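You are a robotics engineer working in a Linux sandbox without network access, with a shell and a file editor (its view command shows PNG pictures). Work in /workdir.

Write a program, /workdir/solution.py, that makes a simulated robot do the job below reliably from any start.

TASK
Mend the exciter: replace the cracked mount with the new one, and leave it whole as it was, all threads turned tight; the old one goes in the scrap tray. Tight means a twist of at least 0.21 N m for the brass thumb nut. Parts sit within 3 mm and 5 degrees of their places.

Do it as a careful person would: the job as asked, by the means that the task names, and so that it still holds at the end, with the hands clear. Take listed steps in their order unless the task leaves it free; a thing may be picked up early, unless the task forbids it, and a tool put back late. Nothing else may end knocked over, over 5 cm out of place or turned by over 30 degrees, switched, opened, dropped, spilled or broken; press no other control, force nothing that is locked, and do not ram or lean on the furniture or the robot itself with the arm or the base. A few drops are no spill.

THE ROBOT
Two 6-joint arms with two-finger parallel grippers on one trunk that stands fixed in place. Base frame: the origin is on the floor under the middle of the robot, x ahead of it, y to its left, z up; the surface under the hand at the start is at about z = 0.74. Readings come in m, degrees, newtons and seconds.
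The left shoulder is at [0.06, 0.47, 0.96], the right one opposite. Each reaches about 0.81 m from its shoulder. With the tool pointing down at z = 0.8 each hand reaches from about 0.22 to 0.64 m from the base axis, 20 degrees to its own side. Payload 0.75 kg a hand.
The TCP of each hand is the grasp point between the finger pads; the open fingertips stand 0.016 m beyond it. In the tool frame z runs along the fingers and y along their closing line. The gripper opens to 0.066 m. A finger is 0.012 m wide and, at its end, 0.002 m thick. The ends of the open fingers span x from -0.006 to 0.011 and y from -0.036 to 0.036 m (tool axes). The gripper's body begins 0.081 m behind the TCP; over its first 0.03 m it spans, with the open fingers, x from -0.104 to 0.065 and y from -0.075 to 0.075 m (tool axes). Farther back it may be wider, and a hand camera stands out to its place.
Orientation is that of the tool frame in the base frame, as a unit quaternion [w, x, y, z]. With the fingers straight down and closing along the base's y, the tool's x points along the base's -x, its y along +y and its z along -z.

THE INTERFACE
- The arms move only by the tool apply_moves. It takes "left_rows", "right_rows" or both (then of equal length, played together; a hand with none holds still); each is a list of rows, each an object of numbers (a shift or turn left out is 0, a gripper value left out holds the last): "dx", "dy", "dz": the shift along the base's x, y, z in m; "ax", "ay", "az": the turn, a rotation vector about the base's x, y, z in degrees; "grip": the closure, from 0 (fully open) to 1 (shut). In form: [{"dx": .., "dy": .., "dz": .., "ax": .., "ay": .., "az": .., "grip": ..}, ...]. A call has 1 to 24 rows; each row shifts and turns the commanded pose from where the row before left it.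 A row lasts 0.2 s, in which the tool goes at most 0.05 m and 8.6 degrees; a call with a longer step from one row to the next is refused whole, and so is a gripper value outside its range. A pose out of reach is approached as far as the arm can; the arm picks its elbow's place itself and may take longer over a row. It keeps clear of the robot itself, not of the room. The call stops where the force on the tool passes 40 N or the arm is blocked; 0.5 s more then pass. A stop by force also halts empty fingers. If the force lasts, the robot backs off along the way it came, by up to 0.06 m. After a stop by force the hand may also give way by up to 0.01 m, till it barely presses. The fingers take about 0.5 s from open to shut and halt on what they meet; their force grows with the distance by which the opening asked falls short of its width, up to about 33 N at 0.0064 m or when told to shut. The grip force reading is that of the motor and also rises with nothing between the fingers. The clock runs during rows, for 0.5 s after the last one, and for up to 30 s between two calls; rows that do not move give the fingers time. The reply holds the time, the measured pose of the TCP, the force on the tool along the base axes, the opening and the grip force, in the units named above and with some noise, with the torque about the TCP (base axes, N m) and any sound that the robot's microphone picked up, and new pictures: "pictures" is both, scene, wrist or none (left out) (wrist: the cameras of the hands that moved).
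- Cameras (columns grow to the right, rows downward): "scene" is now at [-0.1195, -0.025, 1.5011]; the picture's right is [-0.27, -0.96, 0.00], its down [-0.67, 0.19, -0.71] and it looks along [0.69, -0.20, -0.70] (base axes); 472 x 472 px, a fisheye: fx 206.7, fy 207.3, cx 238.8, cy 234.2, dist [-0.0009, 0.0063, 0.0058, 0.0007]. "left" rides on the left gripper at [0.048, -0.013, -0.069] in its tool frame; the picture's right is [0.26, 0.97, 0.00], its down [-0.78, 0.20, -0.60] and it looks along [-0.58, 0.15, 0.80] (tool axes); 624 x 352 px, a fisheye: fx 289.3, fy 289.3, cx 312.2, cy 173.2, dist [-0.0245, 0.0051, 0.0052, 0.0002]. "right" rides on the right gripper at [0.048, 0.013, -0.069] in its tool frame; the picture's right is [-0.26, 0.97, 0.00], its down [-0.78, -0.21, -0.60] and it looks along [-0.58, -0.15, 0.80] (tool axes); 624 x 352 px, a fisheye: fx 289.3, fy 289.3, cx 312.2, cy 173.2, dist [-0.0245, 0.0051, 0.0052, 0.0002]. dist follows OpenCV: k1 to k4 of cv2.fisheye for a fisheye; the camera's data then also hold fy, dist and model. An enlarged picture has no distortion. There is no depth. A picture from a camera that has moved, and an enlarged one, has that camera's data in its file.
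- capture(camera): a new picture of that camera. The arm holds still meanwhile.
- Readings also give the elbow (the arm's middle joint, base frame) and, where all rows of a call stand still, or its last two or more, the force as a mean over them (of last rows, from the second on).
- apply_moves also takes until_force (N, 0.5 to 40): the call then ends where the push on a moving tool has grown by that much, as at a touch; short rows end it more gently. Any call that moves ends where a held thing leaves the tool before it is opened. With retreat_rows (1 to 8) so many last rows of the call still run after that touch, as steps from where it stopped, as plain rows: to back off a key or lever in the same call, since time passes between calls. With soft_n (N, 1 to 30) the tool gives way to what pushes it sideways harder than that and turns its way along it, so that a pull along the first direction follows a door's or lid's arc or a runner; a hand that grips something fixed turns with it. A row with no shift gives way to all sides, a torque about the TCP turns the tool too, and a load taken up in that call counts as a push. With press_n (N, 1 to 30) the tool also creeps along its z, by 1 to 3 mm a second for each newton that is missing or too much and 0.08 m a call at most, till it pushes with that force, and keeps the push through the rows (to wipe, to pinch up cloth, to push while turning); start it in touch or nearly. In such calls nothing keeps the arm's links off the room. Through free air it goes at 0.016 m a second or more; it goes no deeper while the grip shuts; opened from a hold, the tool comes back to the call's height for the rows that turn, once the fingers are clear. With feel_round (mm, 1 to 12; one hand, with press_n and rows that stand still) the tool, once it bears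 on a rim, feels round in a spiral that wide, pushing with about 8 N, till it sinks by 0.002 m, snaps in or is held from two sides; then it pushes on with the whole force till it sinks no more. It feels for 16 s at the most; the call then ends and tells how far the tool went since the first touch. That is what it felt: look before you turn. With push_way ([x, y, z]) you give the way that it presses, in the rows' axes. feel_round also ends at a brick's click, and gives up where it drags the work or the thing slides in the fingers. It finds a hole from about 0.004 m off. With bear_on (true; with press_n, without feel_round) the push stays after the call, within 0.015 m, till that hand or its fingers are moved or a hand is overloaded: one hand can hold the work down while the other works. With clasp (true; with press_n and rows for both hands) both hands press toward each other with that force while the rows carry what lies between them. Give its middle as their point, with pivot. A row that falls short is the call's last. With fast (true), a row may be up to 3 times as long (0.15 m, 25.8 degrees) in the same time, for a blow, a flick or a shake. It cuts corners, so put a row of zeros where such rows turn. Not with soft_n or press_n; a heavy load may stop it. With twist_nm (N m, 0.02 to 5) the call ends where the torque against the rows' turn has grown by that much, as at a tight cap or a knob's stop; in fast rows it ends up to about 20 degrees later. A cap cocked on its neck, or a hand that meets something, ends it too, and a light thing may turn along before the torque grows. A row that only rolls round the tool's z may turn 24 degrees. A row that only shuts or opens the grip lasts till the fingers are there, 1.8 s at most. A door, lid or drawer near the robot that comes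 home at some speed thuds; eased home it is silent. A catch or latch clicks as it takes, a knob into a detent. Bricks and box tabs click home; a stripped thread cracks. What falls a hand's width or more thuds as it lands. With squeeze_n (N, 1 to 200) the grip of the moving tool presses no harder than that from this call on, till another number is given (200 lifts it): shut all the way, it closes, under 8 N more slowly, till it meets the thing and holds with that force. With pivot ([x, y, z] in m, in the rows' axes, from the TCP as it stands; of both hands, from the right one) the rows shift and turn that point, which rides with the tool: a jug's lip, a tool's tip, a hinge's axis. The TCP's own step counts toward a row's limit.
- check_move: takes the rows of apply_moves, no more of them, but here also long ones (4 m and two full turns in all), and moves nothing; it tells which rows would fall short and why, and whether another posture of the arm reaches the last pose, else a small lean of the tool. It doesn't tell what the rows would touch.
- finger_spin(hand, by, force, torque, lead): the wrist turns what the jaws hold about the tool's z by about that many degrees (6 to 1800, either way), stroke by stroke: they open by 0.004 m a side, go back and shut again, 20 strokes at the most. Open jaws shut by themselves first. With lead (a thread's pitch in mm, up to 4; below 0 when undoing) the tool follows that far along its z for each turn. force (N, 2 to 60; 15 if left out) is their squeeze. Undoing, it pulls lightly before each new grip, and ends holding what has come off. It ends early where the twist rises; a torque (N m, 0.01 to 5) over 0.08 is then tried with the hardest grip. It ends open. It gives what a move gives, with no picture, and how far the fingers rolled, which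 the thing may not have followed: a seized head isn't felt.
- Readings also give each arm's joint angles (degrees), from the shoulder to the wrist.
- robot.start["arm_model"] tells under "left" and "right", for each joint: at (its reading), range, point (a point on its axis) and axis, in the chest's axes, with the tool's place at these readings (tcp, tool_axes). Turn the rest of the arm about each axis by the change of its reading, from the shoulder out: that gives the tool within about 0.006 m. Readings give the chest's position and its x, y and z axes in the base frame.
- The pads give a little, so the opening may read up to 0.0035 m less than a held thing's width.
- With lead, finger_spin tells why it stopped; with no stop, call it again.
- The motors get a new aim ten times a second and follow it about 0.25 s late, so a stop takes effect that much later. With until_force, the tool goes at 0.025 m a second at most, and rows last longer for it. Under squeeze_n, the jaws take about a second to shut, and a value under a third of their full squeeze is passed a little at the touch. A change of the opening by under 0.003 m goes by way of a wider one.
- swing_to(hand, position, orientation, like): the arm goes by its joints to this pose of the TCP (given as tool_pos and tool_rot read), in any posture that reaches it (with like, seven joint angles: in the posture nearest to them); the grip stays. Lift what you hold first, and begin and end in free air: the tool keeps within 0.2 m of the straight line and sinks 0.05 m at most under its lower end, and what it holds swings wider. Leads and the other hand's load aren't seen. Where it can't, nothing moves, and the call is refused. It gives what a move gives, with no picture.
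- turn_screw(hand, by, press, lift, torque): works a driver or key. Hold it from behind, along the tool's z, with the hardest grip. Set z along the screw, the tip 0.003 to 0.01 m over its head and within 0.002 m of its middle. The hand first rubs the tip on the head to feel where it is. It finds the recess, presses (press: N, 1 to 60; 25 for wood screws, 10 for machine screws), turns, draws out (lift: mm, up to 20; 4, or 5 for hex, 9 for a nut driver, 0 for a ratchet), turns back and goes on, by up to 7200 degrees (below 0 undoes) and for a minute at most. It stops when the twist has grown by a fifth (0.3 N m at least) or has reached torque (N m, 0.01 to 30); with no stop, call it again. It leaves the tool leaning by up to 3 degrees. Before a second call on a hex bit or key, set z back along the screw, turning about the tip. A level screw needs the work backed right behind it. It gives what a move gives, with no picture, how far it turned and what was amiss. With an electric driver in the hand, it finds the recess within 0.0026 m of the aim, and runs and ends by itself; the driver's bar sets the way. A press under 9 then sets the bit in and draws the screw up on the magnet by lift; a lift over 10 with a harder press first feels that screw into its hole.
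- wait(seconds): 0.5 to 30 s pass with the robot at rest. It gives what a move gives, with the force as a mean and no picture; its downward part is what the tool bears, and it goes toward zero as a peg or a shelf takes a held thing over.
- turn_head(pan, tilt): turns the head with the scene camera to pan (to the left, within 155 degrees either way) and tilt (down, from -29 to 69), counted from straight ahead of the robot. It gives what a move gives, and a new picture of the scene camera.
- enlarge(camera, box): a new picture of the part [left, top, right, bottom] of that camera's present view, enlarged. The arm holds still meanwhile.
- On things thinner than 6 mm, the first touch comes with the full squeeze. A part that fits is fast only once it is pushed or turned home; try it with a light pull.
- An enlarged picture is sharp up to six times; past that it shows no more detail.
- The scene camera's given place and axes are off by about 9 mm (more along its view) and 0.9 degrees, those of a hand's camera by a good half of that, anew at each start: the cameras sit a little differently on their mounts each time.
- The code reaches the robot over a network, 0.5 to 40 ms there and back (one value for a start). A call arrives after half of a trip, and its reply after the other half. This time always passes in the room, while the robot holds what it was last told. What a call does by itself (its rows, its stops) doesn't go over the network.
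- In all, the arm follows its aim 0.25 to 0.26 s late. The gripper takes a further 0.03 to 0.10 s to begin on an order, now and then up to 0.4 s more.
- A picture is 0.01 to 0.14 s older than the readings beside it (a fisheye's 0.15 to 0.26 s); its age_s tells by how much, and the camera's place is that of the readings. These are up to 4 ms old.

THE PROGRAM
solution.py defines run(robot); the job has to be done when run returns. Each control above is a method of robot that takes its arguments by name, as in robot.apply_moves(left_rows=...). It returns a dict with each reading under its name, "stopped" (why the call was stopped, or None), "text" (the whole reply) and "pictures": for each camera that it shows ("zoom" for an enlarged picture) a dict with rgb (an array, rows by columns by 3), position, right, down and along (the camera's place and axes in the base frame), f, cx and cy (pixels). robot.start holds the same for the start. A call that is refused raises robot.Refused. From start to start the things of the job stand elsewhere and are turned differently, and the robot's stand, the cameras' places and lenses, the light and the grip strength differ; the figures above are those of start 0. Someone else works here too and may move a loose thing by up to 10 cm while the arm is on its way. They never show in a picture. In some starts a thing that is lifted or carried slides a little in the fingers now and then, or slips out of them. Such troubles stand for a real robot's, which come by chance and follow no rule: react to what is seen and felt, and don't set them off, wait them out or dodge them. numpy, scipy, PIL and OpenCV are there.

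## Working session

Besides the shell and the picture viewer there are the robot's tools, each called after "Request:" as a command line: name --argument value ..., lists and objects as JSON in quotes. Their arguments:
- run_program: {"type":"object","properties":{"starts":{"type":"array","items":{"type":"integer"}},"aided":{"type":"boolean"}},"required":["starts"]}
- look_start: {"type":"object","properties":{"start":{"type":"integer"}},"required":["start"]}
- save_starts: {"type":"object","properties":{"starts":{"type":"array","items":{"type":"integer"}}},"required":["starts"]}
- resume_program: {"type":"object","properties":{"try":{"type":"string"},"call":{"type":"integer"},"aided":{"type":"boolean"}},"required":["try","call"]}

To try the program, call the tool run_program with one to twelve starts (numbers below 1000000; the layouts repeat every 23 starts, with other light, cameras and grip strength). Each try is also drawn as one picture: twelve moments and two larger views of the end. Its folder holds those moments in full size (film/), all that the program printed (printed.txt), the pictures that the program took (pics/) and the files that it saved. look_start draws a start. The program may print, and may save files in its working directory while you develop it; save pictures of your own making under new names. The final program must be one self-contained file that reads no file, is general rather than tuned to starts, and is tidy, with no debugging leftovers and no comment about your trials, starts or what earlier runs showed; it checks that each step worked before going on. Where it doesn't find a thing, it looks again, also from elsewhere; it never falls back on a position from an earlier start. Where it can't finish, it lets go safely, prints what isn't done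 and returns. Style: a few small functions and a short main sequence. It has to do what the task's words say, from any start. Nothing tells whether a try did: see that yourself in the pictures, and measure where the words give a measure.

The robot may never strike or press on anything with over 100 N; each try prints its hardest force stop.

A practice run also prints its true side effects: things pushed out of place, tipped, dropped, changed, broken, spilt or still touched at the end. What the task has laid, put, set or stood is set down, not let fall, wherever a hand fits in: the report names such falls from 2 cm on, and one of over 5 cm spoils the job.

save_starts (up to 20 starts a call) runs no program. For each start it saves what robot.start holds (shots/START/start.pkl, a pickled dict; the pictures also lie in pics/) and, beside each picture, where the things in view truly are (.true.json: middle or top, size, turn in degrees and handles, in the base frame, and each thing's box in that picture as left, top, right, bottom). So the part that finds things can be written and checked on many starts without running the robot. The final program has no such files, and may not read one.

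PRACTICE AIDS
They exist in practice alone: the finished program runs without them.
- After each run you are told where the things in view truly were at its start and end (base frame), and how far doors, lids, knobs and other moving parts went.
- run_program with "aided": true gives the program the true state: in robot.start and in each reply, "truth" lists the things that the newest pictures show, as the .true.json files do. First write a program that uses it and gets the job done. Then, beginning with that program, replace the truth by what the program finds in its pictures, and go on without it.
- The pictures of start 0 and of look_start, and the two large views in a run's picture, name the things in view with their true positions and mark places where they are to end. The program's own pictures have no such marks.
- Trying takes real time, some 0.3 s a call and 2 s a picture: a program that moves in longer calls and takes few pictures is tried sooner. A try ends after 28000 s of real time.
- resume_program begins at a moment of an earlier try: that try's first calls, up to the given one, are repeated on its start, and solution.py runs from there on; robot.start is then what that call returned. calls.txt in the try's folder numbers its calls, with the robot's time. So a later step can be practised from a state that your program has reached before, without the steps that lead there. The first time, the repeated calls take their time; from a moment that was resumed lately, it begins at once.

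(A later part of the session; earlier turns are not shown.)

```bash
cd /workdir/dev; cat p7_work.py dbg.py
```

```text
# ---------------------------------------------------------------- carrying

FIRM, GENTLE = 200, 9


def reach_for(scene, hand, part, goal):
    """Lower the open fingers round a part, to the pose that goal() gives once it has been seen from close by."""
    hand.grip(WIDTH[part.kind] + ROOM, squeeze_n=FIRM)
    above = 0.038 if part.kind == "platform" else 0.018 if tilt_of(part.frame()) < 45 else 0.032
    scene.travel(hand, raised(goal(), above + 0.03))
    scene.watch(hand, part.on or part)
    hand.move(raised(goal(), above))
    scene.watch(hand, part.on or part)
    hand.settle(goal(), 0.002, 1)
    hand.move(goal(), pace=0.008)
    hand.settle(goal(), 0.0012, 0.002)
    st(hand, 'at')  # DBG


def grips(hand, part):
    return -0.008 < hand.gap - WIDTH[part.kind] < 0.003


def squeeze_for(scene, part):
    """A small part binds on its stud unless the fingers let it find its own way."""
    return GENTLE if part.kind in ROUND and scene.stud_under(part) is not None else FIRM


def take(scene, part, end):
    """Pick a part up so that it can be put at a frame. Gives the plan for that."""
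    way = plan(scene, part, part.frame(), end)
    note('PLAN', part.name, end[:3, 3] * 1e3, way.cost, way.hand and way.hand.side, *way[2:])  # DBG
    if way.cost > 500:
        raise Trouble(f"the {part.name} is out of reach")
    hand = scene.use(way.hand)
    reach_for(scene, hand, part, lambda: tool_at(grip_point(part, part.frame()), way.take, way.lean))
    hand.play([0, hand.order, hand.order], squeeze_n=squeeze_for(scene, part))
    st(hand, 'shut')  # DBG
    if not grips(hand, part):
        raise scene.lose(part)
    part.set(part.frame(), hand)
    hand.load = LOAD.copy() if part.kind == "platform" else None
    hand.move(raised(hand.frame(), CLEAR - part.frame()[2, 3]), pace=0.012)
    hand.play([hand.order], squeeze_n=FIRM)
    st(hand, 'lifted')  # DBG
    scene.watch(hand, part)
    if part.frame()[2, 3] < CLEAR - 0.015:
        raise Trouble(f"the {part.name} does not come up")
    return way


def holding(part, frame, heading):
    """The tool's pose that holds a part at a frame.

    A round part is turned to suit the hand's heading, and is left aslant where the hand cannot lean far enough.
    """
    tool = inv(part.place)
    if part.kind == "platform":
        return frame @ tool
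    upright = pose(axes=turn([0, 0, 90 - heading_of(tool[:3, 1])]))
    lean = heading_of((upright @ tool)[[2, 0], 2] * [-1, 1])
    aslant = pose(axes=turn([0, 0, heading]) @ turn([0, lean - np.clip(lean, *LEANS), 0])) @ upright
    return landed(part, aslant, frame[:3, 3]) @ tool


def let_go(hand, part):
    hand.load = None
    hand.relax()
    hand.grip(WIDTH[part.kind] + ROOM, squeeze_n=FIRM)
    hand.move(raised(hand.frame(), 0.045 if part.kind == "platform" else 0.035), pace=0.01)


def put(scene, part, place, heading):
    """Set the part in the hand down at a place on the board or in the tray."""
    hand = part.on
    if place.on:
        scene.travel(hand, raised(holding(part, place.frame(), heading), 0.06))
        scene.watch(hand, place.on, part)
        hand.move(raised(holding(part, place.frame(), heading), 0.02))
    else:
        scene.travel(hand, raised(holding(part, place.frame(), heading), 0.02))
    scene.watch(hand, part)
    hand.move(raised(holding(part, place.frame(), heading), -0.004), pace=0.006, touching=True)
    st(hand, 'down'); note('  part', offset(part.frame(), place.frame())[:3] * 1e3, tilt_of(part.frame()))  # DBG
    if part.corners(part.frame())[:, 2].min() > place.frame()[2, 3] + 0.008:
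        raise Trouble(f"the {part.name} does not come down")
    aslant = tilt_of(part.frame()) > 12
    part.set(levelled(part.frame(), place.frame()[2, 3]), None)
    let_go(hand, part)
    view = scene.look(hand, part)
    shot(scene, view, 'put')  # DBG
    if aslant or not scene.locate(view, part):
        scene.lose(part, view)
        scene.find(part)


def shift(scene, part, place):
    put(scene, part, place, take(scene, part, place.frame()).put)


def stand_up(scene, part, onward):
    """Put a part on its foot, if it is not; from its head that takes two goes."""
    for _ in range(6):
        if tilt_of(part.frame()) < 8:
            return
        shift(scene, part, parking(scene, part, onward))
    raise Trouble(f"the {part.name} does not stand up")


def bring(scene, part, end):
    """Where no hand can carry a part to a frame in one go, take it halfway first."""
    for _ in range(2):
        stand_up(scene, part, end)
        if plan(scene, part, part.frame(), end).cost < 25:
            return
        shift(scene, part, parking(scene, part, end))


def over_stud(scene, y, height=STUD_TOP):
    return scene.bed.frame() @ pose((0, y, height))


def take_off(scene, part, y):
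    """Lay a part of the exciter aside on the board, leaving room there for the platform."""
    if part.kind == "nut" and part.on is scene.bed:
        unscrew(scene, part)
    kept = [parking(scene, scene.platform, over_stud(scene, 0))] if part is not scene.platform else []
    shift(scene, part, parking(scene, part, over_stud(scene, y), kept))
    stand_up(scene, part, over_stud(scene, y))


def in_tray(scene, part):
    middle = part.corners(inv(scene.tray.frame()) @ part.frame()).mean(0)
    return (np.abs(middle) < [0.04, 0.05, 0.03]).all()


def scrap(scene, part):
    place = Part(part.name, pose((0, 0, 0.004)), scene.tray)
    if tilt_of(part.frame()) < 8 or not in_tray(scene, part):
        bring(scene, part, place.frame())
        shift(scene, part, place)
    if not in_tray(scene, part):
        raise Trouble(f"the {part.name} is not in the tray")


def off_stud(scene, part, y, height):
    """How far a part is from a height on the stud at y."""
    where(scene, part.on, part, y)  # DBG
    return (inv(over_stud(scene, y, height)) @ part.frame())[:3, 3]


def slip_on(scene, part, y, heading):
    """Get the part in the hand over the tip of the stud. The platform hides the studs, so look from aside first."""
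    hand = part.on

    def goal(above):
        return holding(part, over_stud(scene, y, STUD_TOP + above), heading)

    aside = 0.5 * offset(hand.frame(), goal(0.022)) * (part.kind == "platform") * [1, 1, 0, 1, 1, 1]
    for _ in range(5):
        scene.travel(hand, nudged(goal(0.022), aside))
        scene.watch(hand, scene.bed, part)
        if aside.any():
            hand.move(goal(0.022))
        hand.move(goal(0.006))
        scene.watch(hand, scene.bed, part)
        hand.settle(goal(0.004), 0.0008, 0.003)
        off_stud(scene, part, y, STUD_TOP)  # DBG
        hand.feel(goal(0), 600 * (part.kind == "platform"))
        scene.watch(hand, scene.bed, part)
        miss = off_stud(scene, part, y, STUD_TOP)
        if miss[2] < -0.0025 and norm(miss[:2]) < 0.003:
            return
    raise Trouble(f"the {part.name} does not go on")


def slide_down(scene, part, y, heading, seat):
    hand = part.on
    hand.play([hand.order], squeeze_n=squeeze_for(scene, part))
    for _ in range(3):
        hand.move(holding(part, over_stud(scene, y, seat - 0.004), heading), pace=0.006, touching=True)
        scene.watch(hand, scene.bed, part)
        if norm(off_stud(scene, part, y, seat)) < 0.004:
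            return
    raise Trouble(f"the {part.name} does not go down")


def put_on(scene, part, y):
    """Put a part on the stud at y, or the platform on both."""
    seat = SEATS[part.kind] + THREAD * (part.kind == "nut")
    bring(scene, part, over_stud(scene, y))
    way = take(scene, part, over_stud(scene, y))
    slip_on(scene, part, y, way.put)
    slide_down(scene, part, y, way.put, seat)
    part.place, part.on = pose((0, y, seat)), scene.bed
    let_go(way.hand, part)
    if abs(gauge(scene, way.hand, part) - seat) > 0.003:
        raise scene.lose(part)
    if part.kind != "nut":
        part.place = pose((0, y, seat))


def gauge(scene, hand, part):
    """Measure how high a part sits on its stud."""
    view, y = scene.look(hand, part), scene.stud_under(part)
    for thing, spread in ((scene.bed, FLAT), (part, np.array([0.0004, 0.0004, 0.002, 0.3, 0.3, 0.1]))):
        if not scene.locate(view, thing, spread):
            shot(scene, view, 'lost')  # DBG
            raise scene.lose(thing, view)
    part.place = pose((0, y, part.place[2, 3]))
    note('  GAUGE', part.name, (part.place[2, 3] - SEATS[part.kind]) * 1e3); shot(scene, view, 'gauge')  # DBG
    return part.place[2, 3]


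# ---------------------------------------------------------------- the thumb nuts

THREAD = 0.007
TWIST = 0.3


def nut_pose(scene, hand, nut):
    """The hand on a nut, leaning no more than its reach asks."""
    point = over_stud(scene, scene.stud_under(nut), (SEATS["nut"] + nut.place[2, 3]) / 2 + 0.007)[:3, 3]
    low, bearing = point * [1, 1, 0] + [0, 0, 0.07], hand.bearing(point)
    lean = next((lean for lean in range(35) if hand.stretch(tool_at(low, bearing, lean)) < 0.56 + lean / 1500), 35)
    return tool_at(point, bearing, lean) @ pose((0.001, 0, 0))


def reach_nut(scene, nut):
    hand = scene.use(min(scene.hands, key=lambda hand: hand.distance(nut.frame()[:3, 3])))
    reach_for(scene, hand, nut, lambda: nut_pose(scene, hand, nut))
    return hand


def wind(hand, goal):
    """Open the fingers and roll them round to a pose."""
    if not hand.synced:
        hand.grip(0.04)
        hand.sync()
    hand.play([0.04, hand.rolled(angles(inv(hand.frame()) @ goal)[2])])


def stroke(hand, goal, degrees, squeeze):
    start = goal @ pose(axes=turn([0, 0, -degrees / 2]))
    wind(hand, start)
    hand.settle(start, 0.0025, 0.0025)
    hand.play([0, hand.rolled(degrees)], squeeze_n=squeeze)
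    st(hand, '  stroke')  # DBG


def spin(scene, hand, nut, way):
    """Run a nut along its thread with a light grip, down or up. True once it has stood still at the end."""
    end = SEATS["nut"] + THREAD * (way < 0)
    for _ in range(14):
        last, goal = nut.place[2, 3], nut_pose(scene, hand, nut)
        span = 100 if tilt_of(goal) > 164 else 72
        for _ in range(round(500 / span)):
            stroke(hand, goal, way * span, 10)
        wind(hand, goal)
        if (last - gauge(scene, hand, nut)) * way < 0.0005 and (last - end) * way < 0.001:
            return True
    return False


def unscrew(scene, nut):
    hand = reach_nut(scene, nut)
    stroke(hand, nut_pose(scene, hand, nut), -40, FIRM)
    if not spin(scene, hand, nut, -1):
        raise Trouble(f"the {nut.name} does not come undone")


def tighten(scene, nut):
    hand = reach_nut(scene, nut)
    if not spin(scene, hand, nut, 1):
        raise Trouble(f"the {nut.name} does not run down")
    for _ in range(8):
        start = nut_pose(scene, hand, nut) @ pose(axes=turn([0, 0, -15]))
        wind(hand, start)
        hand.settle(start, 0.0015, 0.002)
        hand.grip(0, squeeze_n=FIRM)
        st(hand, 'tight0')  # DBG
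        stopped = not hand.play([hand.rolled(1.5 * step) for step in range(1, 21)], twist_nm=TWIST)
        st(hand, 'tight1')  # DBG
        if stopped:
            let_go(hand, nut)
            return gauge(scene, hand, nut)
    raise Trouble(f"the {nut.name} does not get tight")


# ---------------------------------------------------------------- the job

def release(scene):
    """Set down what is held, let go of all else and lift the hands."""
    for hand in scene.hands:
        part = scene.held(hand)
        if part and grips(hand, part):
            hand.play([hand.order], squeeze_n=squeeze_for(scene, part))
            put(scene, part, parking(scene, part, part.frame()), heading_of(hand.frame()[:3, 1]) - 90)
        elif part:
            part.set(part.frame(), None)
            scene.lose(part)
            hand.load = None
        if hand.frame()[2, 3] < CLEAR + 0.04:
            hand.grip(min(max(hand.gap + 0.01, 0.04), OPEN))
            hand.sync()
            hand.move(raised(hand.frame(), CLEAR + 0.05 - hand.frame()[2, 3]))


def attempt(scene, step, *things):
    """Do a step; where it fails, let go, seek what has been lost and try again."""
    trouble = None
    for _ in range(6):
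        try:
            if trouble:
                release(scene)
                for part in list(scene.missing):
                    scene.find(part)
            return step(scene, *things)
        except (Trouble, scene.robot.Refused) as error:
            trouble = error
            note('TROUBLE', step.__name__, str(error)); print('TROUBLE', step.__name__, str(error)[:90])  # DBG
    raise Trouble(trouble)


def steps(scene):
    """The job, step by step: what each one is, its function and what it works on."""
    yield "find the exciter", Scene.find_exciter
    for part in (scene.tray, scene.spare):
        yield f"find the {part.name}", Scene.find, part
    stacks = list(zip(STUDS.values(), scene.nuts, scene.bushes))
    for y, nut, bush in stacks[::-1]:
        yield f"take off the {nut.name}", take_off, nut, y
        yield f"take off the {bush.name}", take_off, bush, y
    yield "take off the platform", take_off, scene.platform, 0
    yield "find the cracked mount", Scene.find_cracked
    yield "put the cracked mount in the tray", scrap, scene.cracked
    yield "put on the new mount", put_on, scene.spare, STUDS[scene.cracked.name.split()[0]]
    yield "put on the platform", put_on, scene.platform, 0
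    for y, nut, bush in stacks:
        yield f"put on the {bush.name}", put_on, bush, y
        yield f"put on the {nut.name}", put_on, nut, y
        yield f"tighten the {nut.name}", tighten, nut


import pickle, os, time
np.set_printoptions(precision=4, suppress=True, linewidth=170)
MM = np.array([1e3, 1e3, 1e3, 1, 1, 1])
def fmt(a):
    if isinstance(a, np.ndarray): return '['+' '.join('%.1f' % x for x in a.ravel())+']'
    return '%.2f' % a if isinstance(a, float) else str(a)
_out = open('notes.txt', 'w', buffering=1)
def note(*a): _out.write(' '.join(map(fmt, a))+'\n')
class Log:
    def __init__(s, robot): s.r = robot; s.log = []; s.start = robot.start; s.Refused = robot.Refused
    def __getattr__(s, name):
        if name.startswith('__'): raise AttributeError(name)
        def f(**kw):
            out = getattr(s.r, name)(**kw)
            rec = {k: v for k, v in out.items() if k != 'pictures'}
            rec['pictures'] = {c: {a: b for a, b in p.items() if a != 'rgb'} for c, p in (out.get('pictures') or {}).items()}
            s.log.append((name, kw, rec))
            return out
        return f
    def save(s): pickle.dump(s.log, open('log.pkl', 'wb'))
def extra(o): return [l[:110] for l in o['text'].split('\n') if not l.startswith(('left', 'right', 'chest', 'head', 'clock', 'stops so far'))]
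def st(h, tag=''):
    o = h.reply; note(tag, h.side[0], 'tip', carry(h.frame(), TIP)*1e3, 'z', h.frame()[:2, 2]*57.3, 'F', np.array(o[h.side+'_contact_force']), 'Tz', o[h.side+'_ft_torque'][2], 'gap', h.gap*1e3, o[h.side+'_gripper_force'], 'q6 %.1f t %.1f' % (h.joints[5], o['clock']), extra(o) or '')
def where(scene, hand, part, y):
    local = inv(scene.bed.frame()) @ part.frame(); o = hand.reply
    line = ('  WHERE', (local[:3, 3] - [0, y, STUD_TOP])*1e3, local[:2, 2]*57.3, heading_of(local[:2, 0]), 'F', np.array(o[hand.side+'_contact_force']), 'gap', hand.gap*1e3, o['clock'])
    if o['clock'] != where.last: note(*line)
    where.last = o['clock']
where.last = 0
def shot(scene, v, tag):
    shot.n += 1; im = v.rgb[..., ::-1].copy(); note('  shot', shot.n)
    P, _ = v.contour([p.thing() for p in scene.parts], v.screens, spacing=5.0)
    for u in v.project(carry(inv(v.pose), P)): cv2.circle(im, tuple(int(x) for x in u*16), 10, (0, 0, 255), -1, cv2.LINE_AA, 4)
    cv2.imwrite(f's{shot.n:03}_{tag}.jpg', im, [cv2.IMWRITE_JPEG_QUALITY, 92])
shot.n = 0
def named(scene): return {p.name: p for p in scene.parts + [scene.tray, scene.spare]} | {h.side: h for h in scene.hands}
def dump(scene, k, result):
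    N = named(scene); key = lambda o: next((n for n in N if N[n] is o), None)
    pickle.dump(dict(hands=[{a: b for a, b in h.__dict__.items() if a != 'robot'} | {'reply': {a: b for a, b in h.reply.items() if a != 'pictures'}} for h in scene.hands], parts={n: (p.place, key(p.on)) for n, p in N.items() if isinstance(p, Part)},
                     known=[p.name for p in scene.parts], head=scene.head, wide=scene.wide.__dict__ | {'lab': 0, 'slopes': 0, 'field': 0}, k=k, result=key(result)), open(f'ck{k:02}.ck', 'wb'))
    note('CHECKPOINT', k, 'calls', len(scene.robot.log), 't', scene.robot.log[-1][2].get('clock'))
def undump(scene, D):
    N = named(scene)
    for h, d in zip(scene.hands, D['hands']): h.__dict__.update(d); h.read(scene.robot.start) if 'left_tool_pos' in scene.robot.start else 0
    for n, (place, on) in D['parts'].items(): N[n].place, N[n].on = place, N.get(on)
    scene.parts = [N[n] for n in D['known']]; scene.head = D['head']; scene.wide = View.__new__(View); scene.wide.__dict__.update(D['wide'])
    return N.get(D['result'])
def run(robot):
    import traceback
    r = Log(robot); D = None; words = 'start'
    if RESUME: D = pickle.load(open(RESUME, 'rb')); r.start = dict(pickle.load(open('/workdir/shots/0/start.pkl', 'rb')), **robot.start)
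    scene = Scene(r); k = 0
    try:
        if D: undump(scene, D); scene.cracked = scene.mounts[0]
        if 'experiment' in globals(): words = 'experiment'; experiment(scene)
        for k, (words, *step) in enumerate(steps(scene), 1):
            if D and k <= globals().get('DONE', D['k']): continue
            if k > STOP: break
            note('STEP', k, words); attempt(scene, *step); dump(scene, k, None)
        scene.clear(); print('all done')
    except Exception as e:
        print('FAILED', words, traceback.format_exc()[-250:]); note(traceback.format_exc())
    finally:
        r.save()
```

Request:
resume_program --try "027_start11" --call 367 --aided true

```text
start 11: the program ran to its end; ended at 1602 s after 513 calls; force stops 0; side effects: none; picture: runs/030_start11/film.png
truly, at the start (base frame, m): exciter bed middle [0.495, 0.015, 0.791], turned -90.0 degrees; motor platform middle [0.495, 0.015, 0.817], turned -90.0 degrees; mount middle [0.436, 0.271, 0.764], turned 131.0 degrees; top bush middle [0.495, 0.093, 0.805], turned -90.0 degrees; mount middle [0.495, -0.063, 0.778], turned -90.0 degrees; top bush middle [0.495, -0.063, 0.805], turned -90.0 degrees; brass thumb nut middle [0.495, 0.093, 0.82], turned -90.0 degrees; brass thumb nut middle [0.495, -0.063, 0.82], turned -90.0 degrees; cracked mount middle [0.495, 0.093, 0.778], turned -90.0 degrees; scrap tray top [0.47, -0.23, 0.756], turned -90.0 degrees; scrap tray middle [0.47, -0.23, 0.767], turned -90.0 degrees; exciter repair board middle [0.53, 0.015, 0.746], turned -90.0 degrees
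truly, at the end (base frame, m): exciter bed middle [0.508, 0.014, 0.791], turned -91.0 degrees; motor platform middle [0.508, 0.013, 0.817], turned -91.0 degrees; mount middle [0.509, 0.092, 0.778], turned 116.0 degrees; top bush middle [0.509, 0.092, 0.805], turned -91.0 degrees; mount middle [0.507, -0.064, 0.778], turned -91.0 degrees; brass thumb nut middle [0.509, 0.092, 0.82], turned -133.0 degrees; brass thumb nut middle [0.507, -0.064, 0.82], turned 42.0 degrees; cracked mount middle [0.471, -0.23, 0.768], turned -71.0 degrees; scrap tray top [0.471, -0.23, 0.756], turned -90.0 degrees; scrap tray middle [0.471, -0.23, 0.767], turned -90.0 degrees
TROUBLE put_on the left hand was stopped in row 14 (left hand): the held thing left the tool; the command
TROUBLE put_on the left nut is not where it was
TROUBLE put_on the left nut is not where it was
TROUBLE put_on the left nut is not where it was
all done
```

```bash
cd /workdir/runs/030_start11; grep -v '^   mv\|^look\|  shot\|locate\|settle' notes.txt | cut -c1-200 | head -330
```

```text
STEP 11 put on the new mount
PLAN new mount [0.6 78.3 78.6] 0.62 left 15 -28.69 -41.69
at l tip [-59.1 257.7 13.9] z [12.7 -6.8] F [-3.8 2.0 -1.6] Tz 0.05 gap 54.60 0.00 q6 -5.1 t 723.1 
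shut l tip [-58.8 258.0 14.0] z [12.8 -6.7] F [-0.5 0.7 1.4] Tz 0.06 gap 36.00 32.80 q6 -4.6 t 724.5 
lifted l tip [-58.6 259.9 121.9] z [12.6 -6.4] F [1.5 0.3 -7.6] Tz 0.02 gap 36.00 32.90 q6 -3.3 t 728.5 
  WHERE [0.1 0.2 3.0] [0.1 -0.2] -12.96 F [-1.2 1.1 -1.2] gap 36.00 742.60
   feel 0 [-0.9 1.2 -2.3 -0.0 -0.2 0.0] [0.0 0.0] [7.9 -6.2 0.5]
   feel 1 [-1.2 1.1 -6.0 -0.3 -0.3 -0.1] [-0.0 0.0] [14.0 -11.6 0.8]
  WHERE [-1.4 1.2 -6.0] [-0.2 0.3] -13.59 F [13.9 -11.4 0.6] gap 36.00 745.20
  WHERE [-0.5 -0.5 -63.7] [0.0 0.8] -13.58 F [-10.7 8.3 8.6] gap 36.50 751.30
  GAUGE new mount 1.14
CHECKPOINT 11 calls 33 t 756.90
STEP 12 put on the platform
PLAN platform [1.3 0.3 78.5] 13.82 left 25 -74.77 -89.68
at l tip [104.4 168.4 23.7] z [6.4 -23.2] F [-0.3 1.0 3.8] Tz -0.13 gap 56.30 0.10 q6 -69.6 t 774.1 
shut l tip [104.7 168.2 23.8] z [6.5 -23.3] F [-14.7 5.2 3.3] Tz 0.19 gap 40.90 33.00 q6 -69.7 t 775.5 
lifted l tip [104.4 170.0 136.1] z [0.6 -20.7] F [-12.6 4.3 -7.1] Tz 0.10 gap 40.90 32.80 q6 -56.6 t 779.6 
  bed hidden
  bed hidden
  WHERE [-2.0 1.4 6.8] [2.4 -2.3] 0.13 F [-4.0 3.7 -6.2] gap 40.90 796.60
   feel 0 [1.3 -0.7 2.8 1.6 2.1 -0.2] [0.0 0.0] [10.2 -8.4 -2.3]
   feel 1 [0.6 -0.1 -0.6 1.7 2.4 0.1] [-0.0 0.0] [10.8 -7.3 -3.9]
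   feel 2 [0.3 1.7 -5.7 2.2 2.2 -0.1] [0.0 -0.0] [11.6 -8.9 -5.9]
  bed hidden
  WHERE [-0.9 1.8 -5.9] [2.5 0.4] -0.18 F [12.7 -10.4 -4.8] gap 40.90 800.10
  WHERE [0.9 0.2 -39.1] [-1.2 -0.1] 0.32 F [11.0 -6.7 3.7] gap 40.90 804.70
  GAUGE platform 0.13
CHECKPOINT 12 calls 67 t 810.40
STEP 13 put on the left bush
PLAN left bush [2.0 77.9 79.1] 5.41 left 15 -38.02 -41.62
at l tip [-58.1 168.0 4.8] z [11.8 -9.3] F [-3.6 3.2 3.8] Tz 0.01 gap 44.20 0.00 q6 -5.0 t 825.8 
shut l tip [-58.2 167.9 4.8] z [11.7 -9.4] F [-5.6 3.7 3.5] Tz -0.01 gap 28.90 32.80 q6 -5.3 t 827.1 
lifted l tip [-57.0 168.0 114.6] z [11.6 -9.1] F [-0.2 0.6 -6.4] Tz 0.02 gap 28.90 32.90 q6 -3.6 t 831.2 
  WHERE [0.1 0.1 4.0] [0.1 0.0] 0.09 F [0.4 0.0 -2.8] gap 28.90 845.80
   feel 0 [-0.7 -0.6 0.5 -0.4 -0.3 -0.2] [0.0 0.0] [7.8 -6.3 1.3]
   feel 1 [-1.3 1.6 -2.2 -0.1 -0.3 0.2] [-0.0 0.0] [11.6 -10.4 1.7]
   feel 2 [-1.2 1.6 -3.9 -0.3 -0.5 -0.4] [0.0 -0.0] [11.9 -8.5 0.9]
  WHERE [-1.1 1.4 -3.8] [-0.3 0.3] -0.46 F [10.2 -8.2 1.1] gap 28.90 849.30
  WHERE [-0.2 0.4 -30.7] [0.3 -0.1] -0.08 F [-10.6 8.9 8.6] gap 29.10 854.10
  GAUGE left bush 0.20
CHECKPOINT 13 calls 99 t 859.70
STEP 14 put on the left nut
PLAN left nut [1.6 78.5 79.1] 5.32 left 15 -33.06 -41.60
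at l tip [5.1 181.2 5.3] z [12.3 -8.0] F [2.2 -0.5 -1.2] Tz -0.03 gap 44.20 0.00 q6 -4.4 t 877.3 
shut l tip [4.8 181.1 5.3] z [12.1 -8.1] F [2.1 -1.0 -0.4] Tz -0.03 gap 26.80 33.10 q6 -4.6 t 878.6 
STOPPED stopped in row 14 (left hand): the held thing left the tool; the commanded pose is now the measured one
TROUBLE put_on the left hand was stopped in row 14 (left hand): the held thing left the tool; the commanded pose is now the measured one
  seek left nut 0.38 0.47 [-20.9 214.4 3.8] 24.25
  seek left nut 0.40 0.56 [-16.1 220.5 3.0] 26.61
  seek left nut 0.41 0.53 [-20.3 225.2 3.7] 25.95
  seek left nut 0.42 0.86 [-17.6 221.7 -0.0] 0.00
  seek left nut 0.44 0.84 [-13.8 223.3 15.0] 180.00
PLAN left nut [1.6 78.5 79.1] 5.18 left 15 -30.06 -41.60
TROUBLE put_on the left nut is not where it was
  seek left nut 0.30 0.44 [-20.4 223.5 4.3] 21.16
  seek left nut 0.31 0.52 [-7.4 223.3 1.0] 26.65
  seek left nut 0.31 0.36 [-17.1 229.1 3.8] 21.75
  seek left nut 0.35 0.45 [-15.5 224.5 -0.0] 0.00
  seek left nut 0.37 0.80 [-13.4 223.9 15.0] 180.00
SPOT left nut 25.09 [-10.0 220.0] 0.00
PLAN left nut [-10.0 220.0 0.0] 19.76 left -38.00 30.43 -74.78
at l tip [-12.7 223.0 6.3] z [-27.2 -18.2] F [9.8 0.3 13.1] Tz -0.10 gap 45.30 3.10 q6 37.4 t 932.9 
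shut l tip [-11.6 223.3 6.5] z [-26.9 -18.1] F [-12.8 6.2 8.3] Tz -0.13 gap 28.80 33.00 q6 36.6 t 934.2 
lifted l tip [-12.8 223.7 99.3] z [-27.3 -17.9] F [-0.7 0.8 -6.1] Tz 0.13 gap 28.80 33.00 q6 41.7 t 938.1 
TROUBLE put_on the left nut is not where it was
SPOT left nut 18.34 [-10.0 230.0] 0.00
TROUBLE put_on the left nut is not where it was
SPOT left nut 15.71 [-10.0 240.0] 0.00
down l tip [-7.7 236.9 17.9] z [2.3 -40.0] F [-7.6 3.8 10.4] Tz 0.06 gap 28.80 33.50 q6 -129.1 t 973.5 
  part [1.5 7.0 18.7] 100.79
  seek left nut 0.20 0.35 [-12.9 243.9 5.1] 27.40
  seek left nut 0.21 0.33 [-10.7 247.4 6.1] 21.49
  seek left nut 0.21 0.45 [-13.1 240.6 2.3] 8.85
  seek left nut 0.22 0.74 [-13.3 229.1 14.6] 90.38
  seek left nut 0.26 0.67 [-13.8 248.9 14.7] 92.04
  seek left nut 0.20 0.35 [-31.3 235.0 14.8] 87.71
  seek left nut 0.21 0.34 [-28.4 237.6 -0.0] 0.00
  seek left nut 0.22 0.38 [-20.5 240.1 15.0] 180.00
  seek left nut 0.25 0.40 [-29.3 239.8 2.4] 22.61
  seek left nut 0.26 0.31 [-17.1 240.7 2.8] 25.32
  seek left nut 0.20 0.78 [-17.9 246.7 19.3] 90.62
  seek left nut 0.21 0.44 [-19.6 242.9 0.0] 0.00
  seek left nut 0.21 0.43 [-15.7 245.4 15.6] 89.34
  seek left nut 0.22 0.31 [-17.6 240.5 3.0] 25.86
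  seek left nut 0.26 0.47 [-30.0 242.2 3.4] 25.10
  seek left nut 0.23 0.23 [121.4 -364.3 3.0] 180.00
  seek left nut 0.25 0.29 [116.5 -362.3 -12.0] 0.00
  seek left nut 0.25 0.26 [110.0 -363.3 4.0] 89.85
  seek left nut 0.28 0.32 [123.2 -361.1 -8.7] 25.22
  seek left nut 0.28 0.30 [109.5 -363.6 -7.9] 24.82
  seek left nut 0.13 0.25 [-23.4 -12.9 60.4] 91.30
  seek left nut 0.14 0.46 [-17.2 -17.0 66.1] 88.19
  seek left nut 0.14 0.17 [159.3 133.0 13.7] 92.18
  seek left nut 0.14 0.47 [-148.4 62.3 3.1] 84.15
  seek left nut 0.18 0.38 [-52.4 30.9 4.0] 26.72
  seek left nut 0.23 0.46 [-27.8 246.8 3.5] 25.10
  seek left nut 0.24 0.39 [-20.5 246.4 0.0] 0.00
  seek left nut 0.24 0.83 [-14.8 249.1 15.0] 89.85
  seek left nut 0.25 0.42 [-16.0 246.4 3.1] 23.86
  seek left nut 0.26 0.34 [-22.1 240.1 4.0] 24.95
SPOT left nut 16.75 [-10.0 250.0] 0.00
PLAN left nut [-10.0 250.0 0.0] 11.42 left -24.33 -89.72 -71.57
at l tip [-14.3 238.6 10.7] z [-0.5 23.9] F [-2.1 1.4 -0.5] Tz 0.06 gap 44.00 0.00 q6 -48.1 t 1018.1 
shut l tip [-14.1 238.4 10.8] z [-0.3 23.9] F [-3.1 1.8 0.7] Tz 0.05 gap 27.10 32.90 q6 -48.3 t 1019.5 
lifted l tip [-14.5 238.0 104.9] z [-0.8 24.0] F [3.2 -2.3 -5.1] Tz -0.02 gap 27.10 32.90 q6 -52.6 t 1023.4 
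down l tip [-6.9 246.2 11.5] z [13.3 -37.8] F [-9.2 2.7 11.6] Tz 0.01 gap 26.70 33.00 q6 -135.3 t 1034.9 
  part [0.9 2.6 3.9] 19.95
  seek left nut 0.17 0.76 [-8.8 253.8 0.0] 0.00
  seek left nut 0.19 0.72 [-8.9 253.7 0.0] 0.00
  seek left nut 0.20 0.43 [-9.9 251.0 -2.0] 21.40
  seek left nut 0.21 0.31 [-6.0 248.6 15.1] 180.00
  seek left nut 0.26 0.76 [-8.8 253.7 -0.0] 0.00
PLAN left nut [1.6 78.5 79.1] 5.19 left 15 -26.09 -41.60
at l tip [-9.1 254.4 5.1] z [13.2 -6.6] F [-4.1 0.3 4.4] Tz -0.04 gap 43.90 0.10 q6 -4.4 t 1057.4 
shut l tip [-7.9 254.2 5.2] z [13.6 -6.7] F [-0.4 0.0 2.8] Tz 0.01 gap 26.80 32.00 q6 -4.2 t 1058.7 
lifted l tip [-8.9 254.8 114.4] z [13.6 -6.8] F [0.7 0.8 -7.7] Tz -0.03 gap 26.80 33.10 q6 -3.5 t 1062.8 
  WHERE [0.1 -0.3 3.2] [-1.2 1.2] -16.17 F [8.2 -7.0 -0.4] gap 26.80 1075.00
   feel 0 [-1.0 0.5 0.2 -1.3 -1.5 -0.0] [0.0 0.0] [7.0 -6.0 0.0]
   feel 1 [-1.2 1.3 -3.2 -1.5 -1.8 -0.0] [-0.0 0.0] [7.3 -6.4 -3.6]
   feel 2 [-1.1 1.3 -4.1 -1.6 -1.9 -0.0] [0.0 -0.0] [12.0 -9.7 -0.2]
  WHERE [-0.8 0.7 -4.1] [-1.3 1.7] -15.79 F [12.2 -9.5 -0.6] gap 26.80 1078.60
  WHERE [-0.4 0.5 -10.6] [1.3 -0.4] -15.75 F [-12.6 12.4 5.3] gap 27.50 1082.40
  GAUGE left nut 7.14
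CHECKPOINT 14 calls 227 t 1087.80
STEP 15 tighten the left nut
at l tip [1.0 79.3 72.5] z [3.9 -3.6] F [2.4 -2.3 4.2] Tz 0.01 gap 44.50 0.00 q6 -3.4 t 1098.9 
  stroke l tip [1.0 80.6 68.9] z [4.6 -3.0] F [-7.1 5.1 3.3] Tz 0.03 gap 27.50 8.00 q6 -52.4 t 1103.2 
  stroke l tip [1.0 80.6 71.9] z [5.3 -1.9] F [1.9 -2.6 0.2] Tz 0.03 gap 27.70 9.10 q6 -50.9 t 1108.8 
  stroke l tip [0.9 80.6 72.6] z [5.4 -1.9] F [-0.8 1.2 0.6] Tz 0.05 gap 27.90 11.10 q6 -52.3 t 1113.2 
  stroke l tip [1.1 80.0 72.9] z [5.4 -2.0] F [-4.4 4.0 0.1] Tz 0.05 gap 28.20 8.40 q6 -51.8 t 1117.7 
  stroke l tip [0.9 81.0 73.4] z [5.1 -2.0] F [-6.8 3.3 -1.0] Tz 0.01 gap 27.80 8.00 q6 -50.9 t 1123.0 
  GAUGE left nut 6.42
  stroke l tip [0.9 81.0 73.5] z [5.3 -2.3] F [9.7 -9.3 3.5] Tz 0.04 gap 28.00 9.20 q6 -51.2 t 1129.9 
  stroke l tip [0.8 81.3 73.9] z [5.3 -2.2] F [0.0 -1.1 0.0] Tz 0.04 gap 28.00 9.00 q6 -52.3 t 1134.4 
  stroke l tip [1.0 80.7 70.1] z [5.5 -2.6] F [1.0 -0.4 -0.9] Tz 0.02 gap 27.90 9.50 q6 -51.3 t 1139.6 
  stroke l tip [1.1 81.6 70.1] z [5.5 -2.6] F [1.0 -2.5 -0.1] Tz 0.03 gap 27.90 9.60 q6 -52.4 t 1144.0 
  stroke l tip [1.4 82.0 70.0] z [5.5 -2.5] F [-3.1 3.5 0.0] Tz 0.01 gap 27.90 9.10 q6 -52.3 t 1148.5 
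  GAUGE left nut 3.94
  stroke l tip [1.3 81.3 70.9] z [5.5 -2.6] F [-9.4 6.0 -0.7] Tz 0.00 gap 27.90 10.80 q6 -51.3 t 1155.5 
  stroke l tip [1.2 82.8 69.7] z [5.5 -2.5] F [-1.7 0.6 -0.2] Tz 0.02 gap 28.20 9.40 q6 -52.4 t 1160.0 
  stroke l tip [1.0 81.8 70.0] z [5.4 -2.7] F [-1.0 -0.5 -0.2] Tz 0.01 gap 28.20 8.30 q6 -53.0 t 1164.6 
  stroke l tip [1.2 82.2 70.5] z [5.5 -2.6] F [5.1 -3.6 0.3] Tz 0.05 gap 27.70 9.80 q6 -52.1 t 1169.0 
  stroke l tip [1.0 81.2 70.5] z [5.6 -2.9] F [-5.3 1.9 -0.1] Tz 0.04 gap 27.80 10.30 q6 -52.4 t 1173.5 
  GAUGE left nut 2.97
  stroke l tip [0.8 81.3 70.1] z [5.7 -2.8] F [-4.2 1.9 -0.9] Tz 0.02 gap 28.10 9.10 q6 -51.5 t 1180.3 
  stroke l tip [1.1 82.4 70.4] z [5.6 -2.8] F [-2.5 1.0 0.4] Tz 0.03 gap 28.20 10.50 q6 -52.6 t 1184.7 
  stroke l tip [0.9 81.7 70.9] z [5.6 -2.8] F [-9.9 6.4 0.6] Tz 0.03 gap 28.10 8.40 q6 -52.7 t 1189.2 
  stroke l tip [1.0 82.9 69.9] z [5.6 -2.6] F [-12.7 11.3 -1.0] Tz 0.03 gap 28.10 10.80 q6 -52.3 t 1193.8 
  stroke l tip [1.4 81.5 70.6] z [5.7 -3.0] F [1.6 -1.9 0.7] Tz 0.05 gap 27.80 8.30 q6 -52.7 t 1198.3 
  GAUGE left nut 1.53
  stroke l tip [1.0 81.8 70.4] z [5.6 -3.0] F [-10.7 9.0 0.1] Tz -0.01 gap 28.00 9.40 q6 -51.9 t 1205.6 
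  stroke l tip [1.0 81.7 70.3] z [5.7 -3.0] F [0.6 -0.7 0.7] Tz 0.05 gap 27.80 8.70 q6 -52.6 t 1210.3 
  stroke l tip [0.8 81.6 70.2] z [5.7 -3.1] F [-4.1 0.7 -0.2] Tz 0.06 gap 27.70 8.90 q6 -52.6 t 1214.9 
  stroke l tip [1.0 81.2 71.2] z [5.7 -3.2] F [-5.4 3.6 -1.5] Tz 0.15 gap 28.00 9.80 q6 -52.0 t 1219.6 
STOPPED stopped in row 6 (left hand): the held thing left the tool; the commanded pose is now the measured one
  stroke l tip [6.4 94.1 69.4] z [5.4 -1.8] F [-6.1 5.4 0.2] Tz 0.00 gap 19.50 4.50 q6 -42.7 t 1224.5 ['stopped in row 6 (left hand): the held thing left the tool; the commanded pose is now the measur
  GAUGE left nut -0.72
  stroke l tip [11.0 80.5 65.5] z [8.2 -4.4] F [11.3 -9.1 4.0] Tz 0.06 gap 30.30 10.30 q6 -51.7 t 1236.0 
  stroke l tip [10.8 77.0 69.8] z [8.2 -5.0] F [1.4 -3.2 -0.4] Tz 0.13 gap 30.20 9.50 q6 -51.6 t 1242.2 
  stroke l tip [11.1 81.9 66.3] z [8.1 -4.3] F [-8.2 6.2 -0.9] Tz 0.13 gap 30.10 11.80 q6 -51.3 t 1248.1 
  stroke l tip [10.8 79.4 68.0] z [8.1 -4.7] F [2.4 -4.8 -0.5] Tz 0.11 gap 30.10 9.70 q6 -52.8 t 1253.0 
  stroke l tip [10.8 78.9 68.0] z [8.2 -4.8] F [-4.9 1.8 -0.9] Tz 0.08 gap 30.20 10.60 q6 -52.4 t 1257.7 
  GAUGE left nut -0.79
tight0 l tip [8.6 76.4 69.4] z [6.5 -6.0] F [-0.4 -0.3 0.6] Tz 0.10 gap 28.00 33.20 q6 12.0 t 1264.0 
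STOPPED stopped in row 3 (left hand): the torque grew by the amount asked; the commanded pose is now the measured one
tight1 l tip [8.6 76.3 69.3] z [6.6 -5.9] F [3.0 -2.9 1.1] Tz 0.03 gap 27.90 32.60 q6 11.4 t 1265.2 ['stopped in row 3 (left hand): the torque grew by the amount asked; the commanded pose is now the m
  GAUGE left nut -1.38
CHECKPOINT 15 calls 324 t 1269.90
STEP 16 put on the right bush
PLAN right bush [3.4 -79.3 78.9] 5.35 right 15 23.42 43.14
at r tip [94.0 -257.5 5.1] z [13.5 5.8] F [0.4 0.2 3.7] Tz 0.03 gap 43.30 0.00 q6 1.5 t 1292.6 
shut r tip [94.6 -257.4 4.6] z [13.6 6.1] F [1.1 0.8 7.5] Tz -0.01 gap 28.60 33.00 q6 1.2 t 1293.9 
lifted r tip [93.8 -258.1 114.0] z [13.7 5.9] F [1.1 0.2 -6.0] Tz 0.06 gap 28.60 33.10 q6 1.1 t 1298.0 
  WHERE [-0.3 0.2 4.2] [0.2 -0.2] 2.28 F [-4.8 -5.2 2.1] gap 28.60 1309.00
   feel 0 [1.2 -1.1 1.8 0.2 -0.6 -0.1] [0.0 0.0] [4.7 5.4 0.7]
   feel 1 [-0.2 -1.8 0.2 0.2 -0.5 -0.2] [-0.0 0.0] [15.5 13.6 3.4]
   feel 2 [-0.3 -1.9 0.2 0.6 -0.7 0.1] [0.0 -0.0] [12.7 11.2 4.5]
   feel 3 [-0.4 -1.9 0.2 0.6 -0.7 0.1] [0.2 0.2] [12.5 10.1 4.1]
   feel 4 [-0.5 -1.9 0.1 0.5 -0.8 -0.3] [-0.5 -0.1] [9.5 7.0 2.9]
   feel 5 [-0.5 -1.8 0.1 0.8 -1.0 0.1] [0.6 -0.4] [10.6 9.8 5.9]
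   feel 6 [-0.4 -1.7 0.0 1.1 -1.0 -0.0] [-0.3 1.0] [10.8 7.5 6.6]
   feel 7 [-0.5 -1.8 0.1 1.1 -1.2 -0.3] [-0.6 -1.1] [11.8 10.5 4.9]
   feel 8 [-0.6 -1.7 0.0 1.4 -1.5 -0.0] [1.4 0.5] [9.8 8.4 5.5]
   feel 9 [-0.7 -1.6 0.1 1.6 -1.8 -0.2] [-1.6 0.7] [13.0 10.1 5.0]
   feel 10 [-1.0 -1.7 0.3 1.7 -1.9 0.1] [0.8 -1.8] [9.5 8.8 3.0]
   feel 11 [-0.9 -1.6 0.1 1.9 -2.2 -0.0] [0.6 1.9] [10.3 7.6 4.9]
   feel 12 [-1.6 -2.2 0.0 1.9 -2.3 -0.4] [-1.7 -1.0] [9.6 7.0 2.4]
   feel 13 [-1.6 -2.1 -0.0 2.3 -2.5 0.2] [2.0 -0.4] [9.4 8.6 4.6]
  WHERE [-0.8 -1.3 0.1] [-2.3 -2.3] 2.66 F [8.9 8.4 3.7] gap 28.60 1323.60
  WHERE [-0.2 0.5 4.5] [0.0 0.0] 2.69 F [1.5 1.0 3.3] gap 28.60 1334.80
   feel 0 [-0.2 0.1 -0.3 0.2 -0.3 -0.3] [0.0 0.0] [8.0 9.0 1.1]
   feel 1 [-0.4 0.1 -0.3 0.4 -0.3 0.1] [-0.0 0.0] [9.8 10.5 2.9]
   feel 2 [-0.7 0.2 -0.6 0.5 -0.5 -0.1] [0.0 -0.0] [16.0 15.4 2.5]
   feel 3 [-1.1 0.2 -1.0 0.4 -0.5 -0.0] [0.2 0.2] [3.8 4.9 -0.7]
   feel 4 [-1.2 0.2 -1.0 0.5 -0.4 -0.0] [-0.5 -0.1] [10.9 13.2 2.1]
   feel 5 [-1.2 0.2 -2.1 0.6 -0.6 -0.0] [0.6 -0.4] [12.6 13.5 1.7]
   feel 6 [-1.2 0.2 -4.3 0.7 -0.6 -0.0] [-0.3 1.0] [11.9 12.8 0.9]
  WHERE [-1.0 0.4 -4.5] [-0.5 -0.6] 2.59 F [12.0 11.5 0.6] gap 28.60 1342.80
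  WHERE [-0.4 1.3 -32.5] [0.4 -0.1] 2.82 F [-7.9 -6.7 8.1] gap 29.20 1347.80
  GAUGE right bush 0.04
CHECKPOINT 16 calls 381 t 1353.40
STEP 17 put on the right nut
PLAN right nut [3.5 -77.9 78.7] 5.25 right 15 30.11 43.23
at r tip [77.5 -189.4 4.8] z [12.7 7.4] F [1.3 1.7 4.2] Tz 0.01 gap 44.20 0.00 q6 1.4 t 1369.4 
shut r tip [77.5 -189.3 4.4] z [12.7 7.5] F [1.7 1.2 7.4] Tz 0.00 gap 26.90 33.00 q6 1.4 t 1370.8 
lifted r tip [78.2 -189.0 114.6] z [12.8 7.5] F [5.4 3.0 -5.1] Tz 0.03 gap 26.90 32.60 q6 1.2 t 1374.8 
  WHERE [0.4 -0.1 3.0] [-0.4 -0.3] 3.34 F [7.0 6.8 -0.3] gap 26.90 1389.80
   feel 0 [-0.5 -0.7 -1.4 0.5 -0.7 -0.1] [0.0 0.0] [7.2 7.0 0.5]
   feel 1 [-1.2 -1.1 -5.5 0.8 -0.7 0.1] [-0.0 0.0] [8.7 8.5 -2.1]
  WHERE [-1.1 -0.8 -5.6] [-0.1 -0.8] 3.46 F [9.5 8.4 -2.3] gap 26.90 1392.40
  WHERE [-0.7 1.0 -9.8] [0.2 -0.4] 3.41 F [-13.9 -14.3 6.1] gap 27.10 1396.30
  GAUGE right nut 7.16
CHECKPOINT 17 calls 414 t 1402.50
STEP 18 tighten the right nut
at r tip [3.0 -78.9 71.3] z [6.7 6.0] F [-10.3 -9.0 -0.1] Tz -0.01 gap 44.20 0.10 q6 0.8 t 1413.7 
  stroke r tip [5.0 -78.6 68.2] z [6.5 5.6] F [-11.8 -10.0 -0.3] Tz 0.02 gap 27.70 8.20 q6 50.2 t 1417.7 
  stroke r tip [9.6 -78.9 73.1] z [7.2 6.0] F [-7.0 -9.3 0.1] Tz 0.06 gap 28.10 11.20 q6 49.9 t 1423.8 
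  stroke r tip [8.3 -78.9 70.5] z [7.1 5.9] F [-2.0 -4.6 -0.3] Tz 0.05 gap 27.80 8.60 q6 49.8 t 1429.0 
  stroke r tip [8.3 -78.5 70.4] z [7.2 5.8] F [1.6 -0.8 0.5] Tz 0.06 gap 28.00 10.30 q6 50.7 t 1433.9 
  stroke r tip [8.6 -78.9 70.9] z [7.2 5.9] F [-0.6 -2.6 1.0] Tz 0.07 gap 27.90 11.30 q6 51.1 t 1438.4 
  GAUGE right nut 6.54
  stroke r tip [7.8 -77.3 70.6] z [7.3 5.9] F [4.0 2.1 2.0] Tz 0.07 gap 28.50 10.30 q6 49.8 t 1445.2 
  stroke r tip [7.9 -77.4 71.8] z [7.4 5.6] F [2.0 -1.4 1.6] Tz 0.04 gap 28.30 11.10 q6 51.6 t 1449.9 
  stroke r tip [7.4 -77.3 71.2] z [7.3 5.6] F [2.3 0.0 0.4] Tz -0.02 gap 28.20 9.50 q6 50.6 t 1454.6 
  stroke r tip [8.1 -77.7 72.2] z [7.4 5.6] F [8.3 4.9 3.7] Tz 0.03 gap 28.20 11.40 q6 51.2 t 1459.6 
  stroke r tip [8.9 -77.4 73.7] z [7.5 5.8] F [10.5 7.4 7.1] Tz 0.06 gap 27.90 9.90 q6 50.8 t 1464.9 
  GAUGE right nut 3.63
  stroke r tip [10.1 -76.6 68.7] z [7.9 6.2] F [-1.0 -2.9 1.4] Tz 0.03 gap 28.30 10.50 q6 49.6 t 1473.1 
  stroke r tip [11.6 -76.8 69.6] z [8.1 6.4] F [1.2 -2.5 0.9] Tz 0.05 gap 28.20 10.30 q6 50.7 t 1477.5 
  stroke r tip [11.4 -76.6 70.0] z [8.0 6.4] F [-7.7 -9.5 0.6] Tz 0.05 gap 28.30 10.70 q6 50.6 t 1482.0 
  stroke r tip [10.9 -76.8 70.3] z [8.0 6.1] F [-6.2 -7.7 -0.4] Tz 0.04 gap 28.00 11.40 q6 51.1 t 1487.0 
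  stroke r tip [11.5 -76.7 69.5] z [8.1 6.4] F [-4.9 -5.6 0.1] Tz 0.02 gap 28.30 9.70 q6 50.2 t 1491.7 
  GAUGE right nut 1.72
  stroke r tip [14.6 -75.7 70.4] z [9.0 6.4] F [-1.3 -4.5 1.4] Tz 0.09 gap 28.10 11.20 q6 49.9 t 1500.8 
  stroke r tip [14.3 -75.5 69.0] z [9.0 6.5] F [12.5 7.8 6.7] Tz 0.05 gap 28.30 12.00 q6 50.5 t 1505.6 
  stroke r tip [14.7 -75.4 68.1] z [9.5 6.5] F [4.0 0.8 2.8] Tz 0.09 gap 28.30 11.80 q6 50.0 t 1514.5 
  stroke r tip [14.5 -75.4 68.8] z [9.4 6.5] F [6.9 2.3 5.9] Tz 0.06 gap 28.10 10.60 q6 50.5 t 1519.5 
  stroke r tip [15.0 -75.5 69.0] z [9.4 6.5] F [-2.9 -7.1 0.7] Tz 0.05 gap 28.30 10.50 q6 50.8 t 1524.5 
  GAUGE right nut 0.07
  stroke r tip [13.9 -74.4 68.8] z [9.6 6.3] F [1.2 -2.9 2.2] Tz 0.09 gap 28.20 9.60 q6 49.3 t 1531.8 
  stroke r tip [14.3 -74.5 69.7] z [9.6 6.2] F [6.7 1.6 4.9] Tz 0.06 gap 28.30 11.20 q6 50.6 t 1536.9 
  stroke r tip [13.9 -74.6 69.2] z [9.5 6.2] F [-9.0 -12.4 0.5] Tz 0.08 gap 28.10 10.20 q6 50.8 t 1542.2 
  stroke r tip [14.2 -74.3 68.8] z [9.6 6.3] F [11.3 6.6 6.6] Tz 0.15 gap 28.30 10.20 q6 50.3 t 1547.0 
  stroke r tip [18.9 -76.4 69.0] z [10.1 6.5] F [4.4 -2.3 -1.0] Tz 0.08 gap 28.30 9.60 q6 51.4 t 1552.6 
  GAUGE right nut -1.16
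  stroke r tip [18.0 -76.4 70.0] z [9.9 6.3] F [-6.7 -12.5 0.6] Tz 0.12 gap 28.30 8.90 q6 49.9 t 1560.9 
  stroke r tip [18.9 -76.5 70.5] z [10.1 6.3] F [1.7 -4.9 0.9] Tz 0.06 gap 28.20 8.80 q6 50.7 t 1566.2 
  stroke r tip [18.4 -76.5 70.6] z [10.1 6.4] F [2.4 -5.0 0.3] Tz 0.12 gap 28.30 9.50 q6 50.5 t 1571.6 
  stroke r tip [18.6 -76.2 69.7] z [10.1 6.5] F [0.5 -5.8 0.5] Tz 0.07 gap 28.40 9.20 q6 50.7 t 1577.2 
  stroke r tip [17.9 -75.9 69.2] z [10.0 6.5] F [16.4 8.9 3.9] Tz 0.06 gap 29.20 13.00 q6 49.4 t 1582.1 
  GAUGE right nut -1.24
tight0 r tip [6.3 -77.0 66.8] z [8.8 8.5] F [-12.0 -10.8 -0.5] Tz 0.13 gap 28.00 32.70 q6 -15.5 t 1589.5 
STOPPED stopped in row 3 (right hand): the torque grew by the amount asked; the commanded pose is now the measured one
tight1 r tip [6.3 -77.2 66.7] z [8.8 8.3] F [-5.7 -6.6 0.4] Tz -0.01 gap 28.00 32.50 q6 -14.4 t 1590.7 ['stopped in row 3 (right hand): the torque grew by the amount asked; the commanded pose is now t
  GAUGE right nut -1.60
CHECKPOINT 18 calls 511 t 1595.40
```

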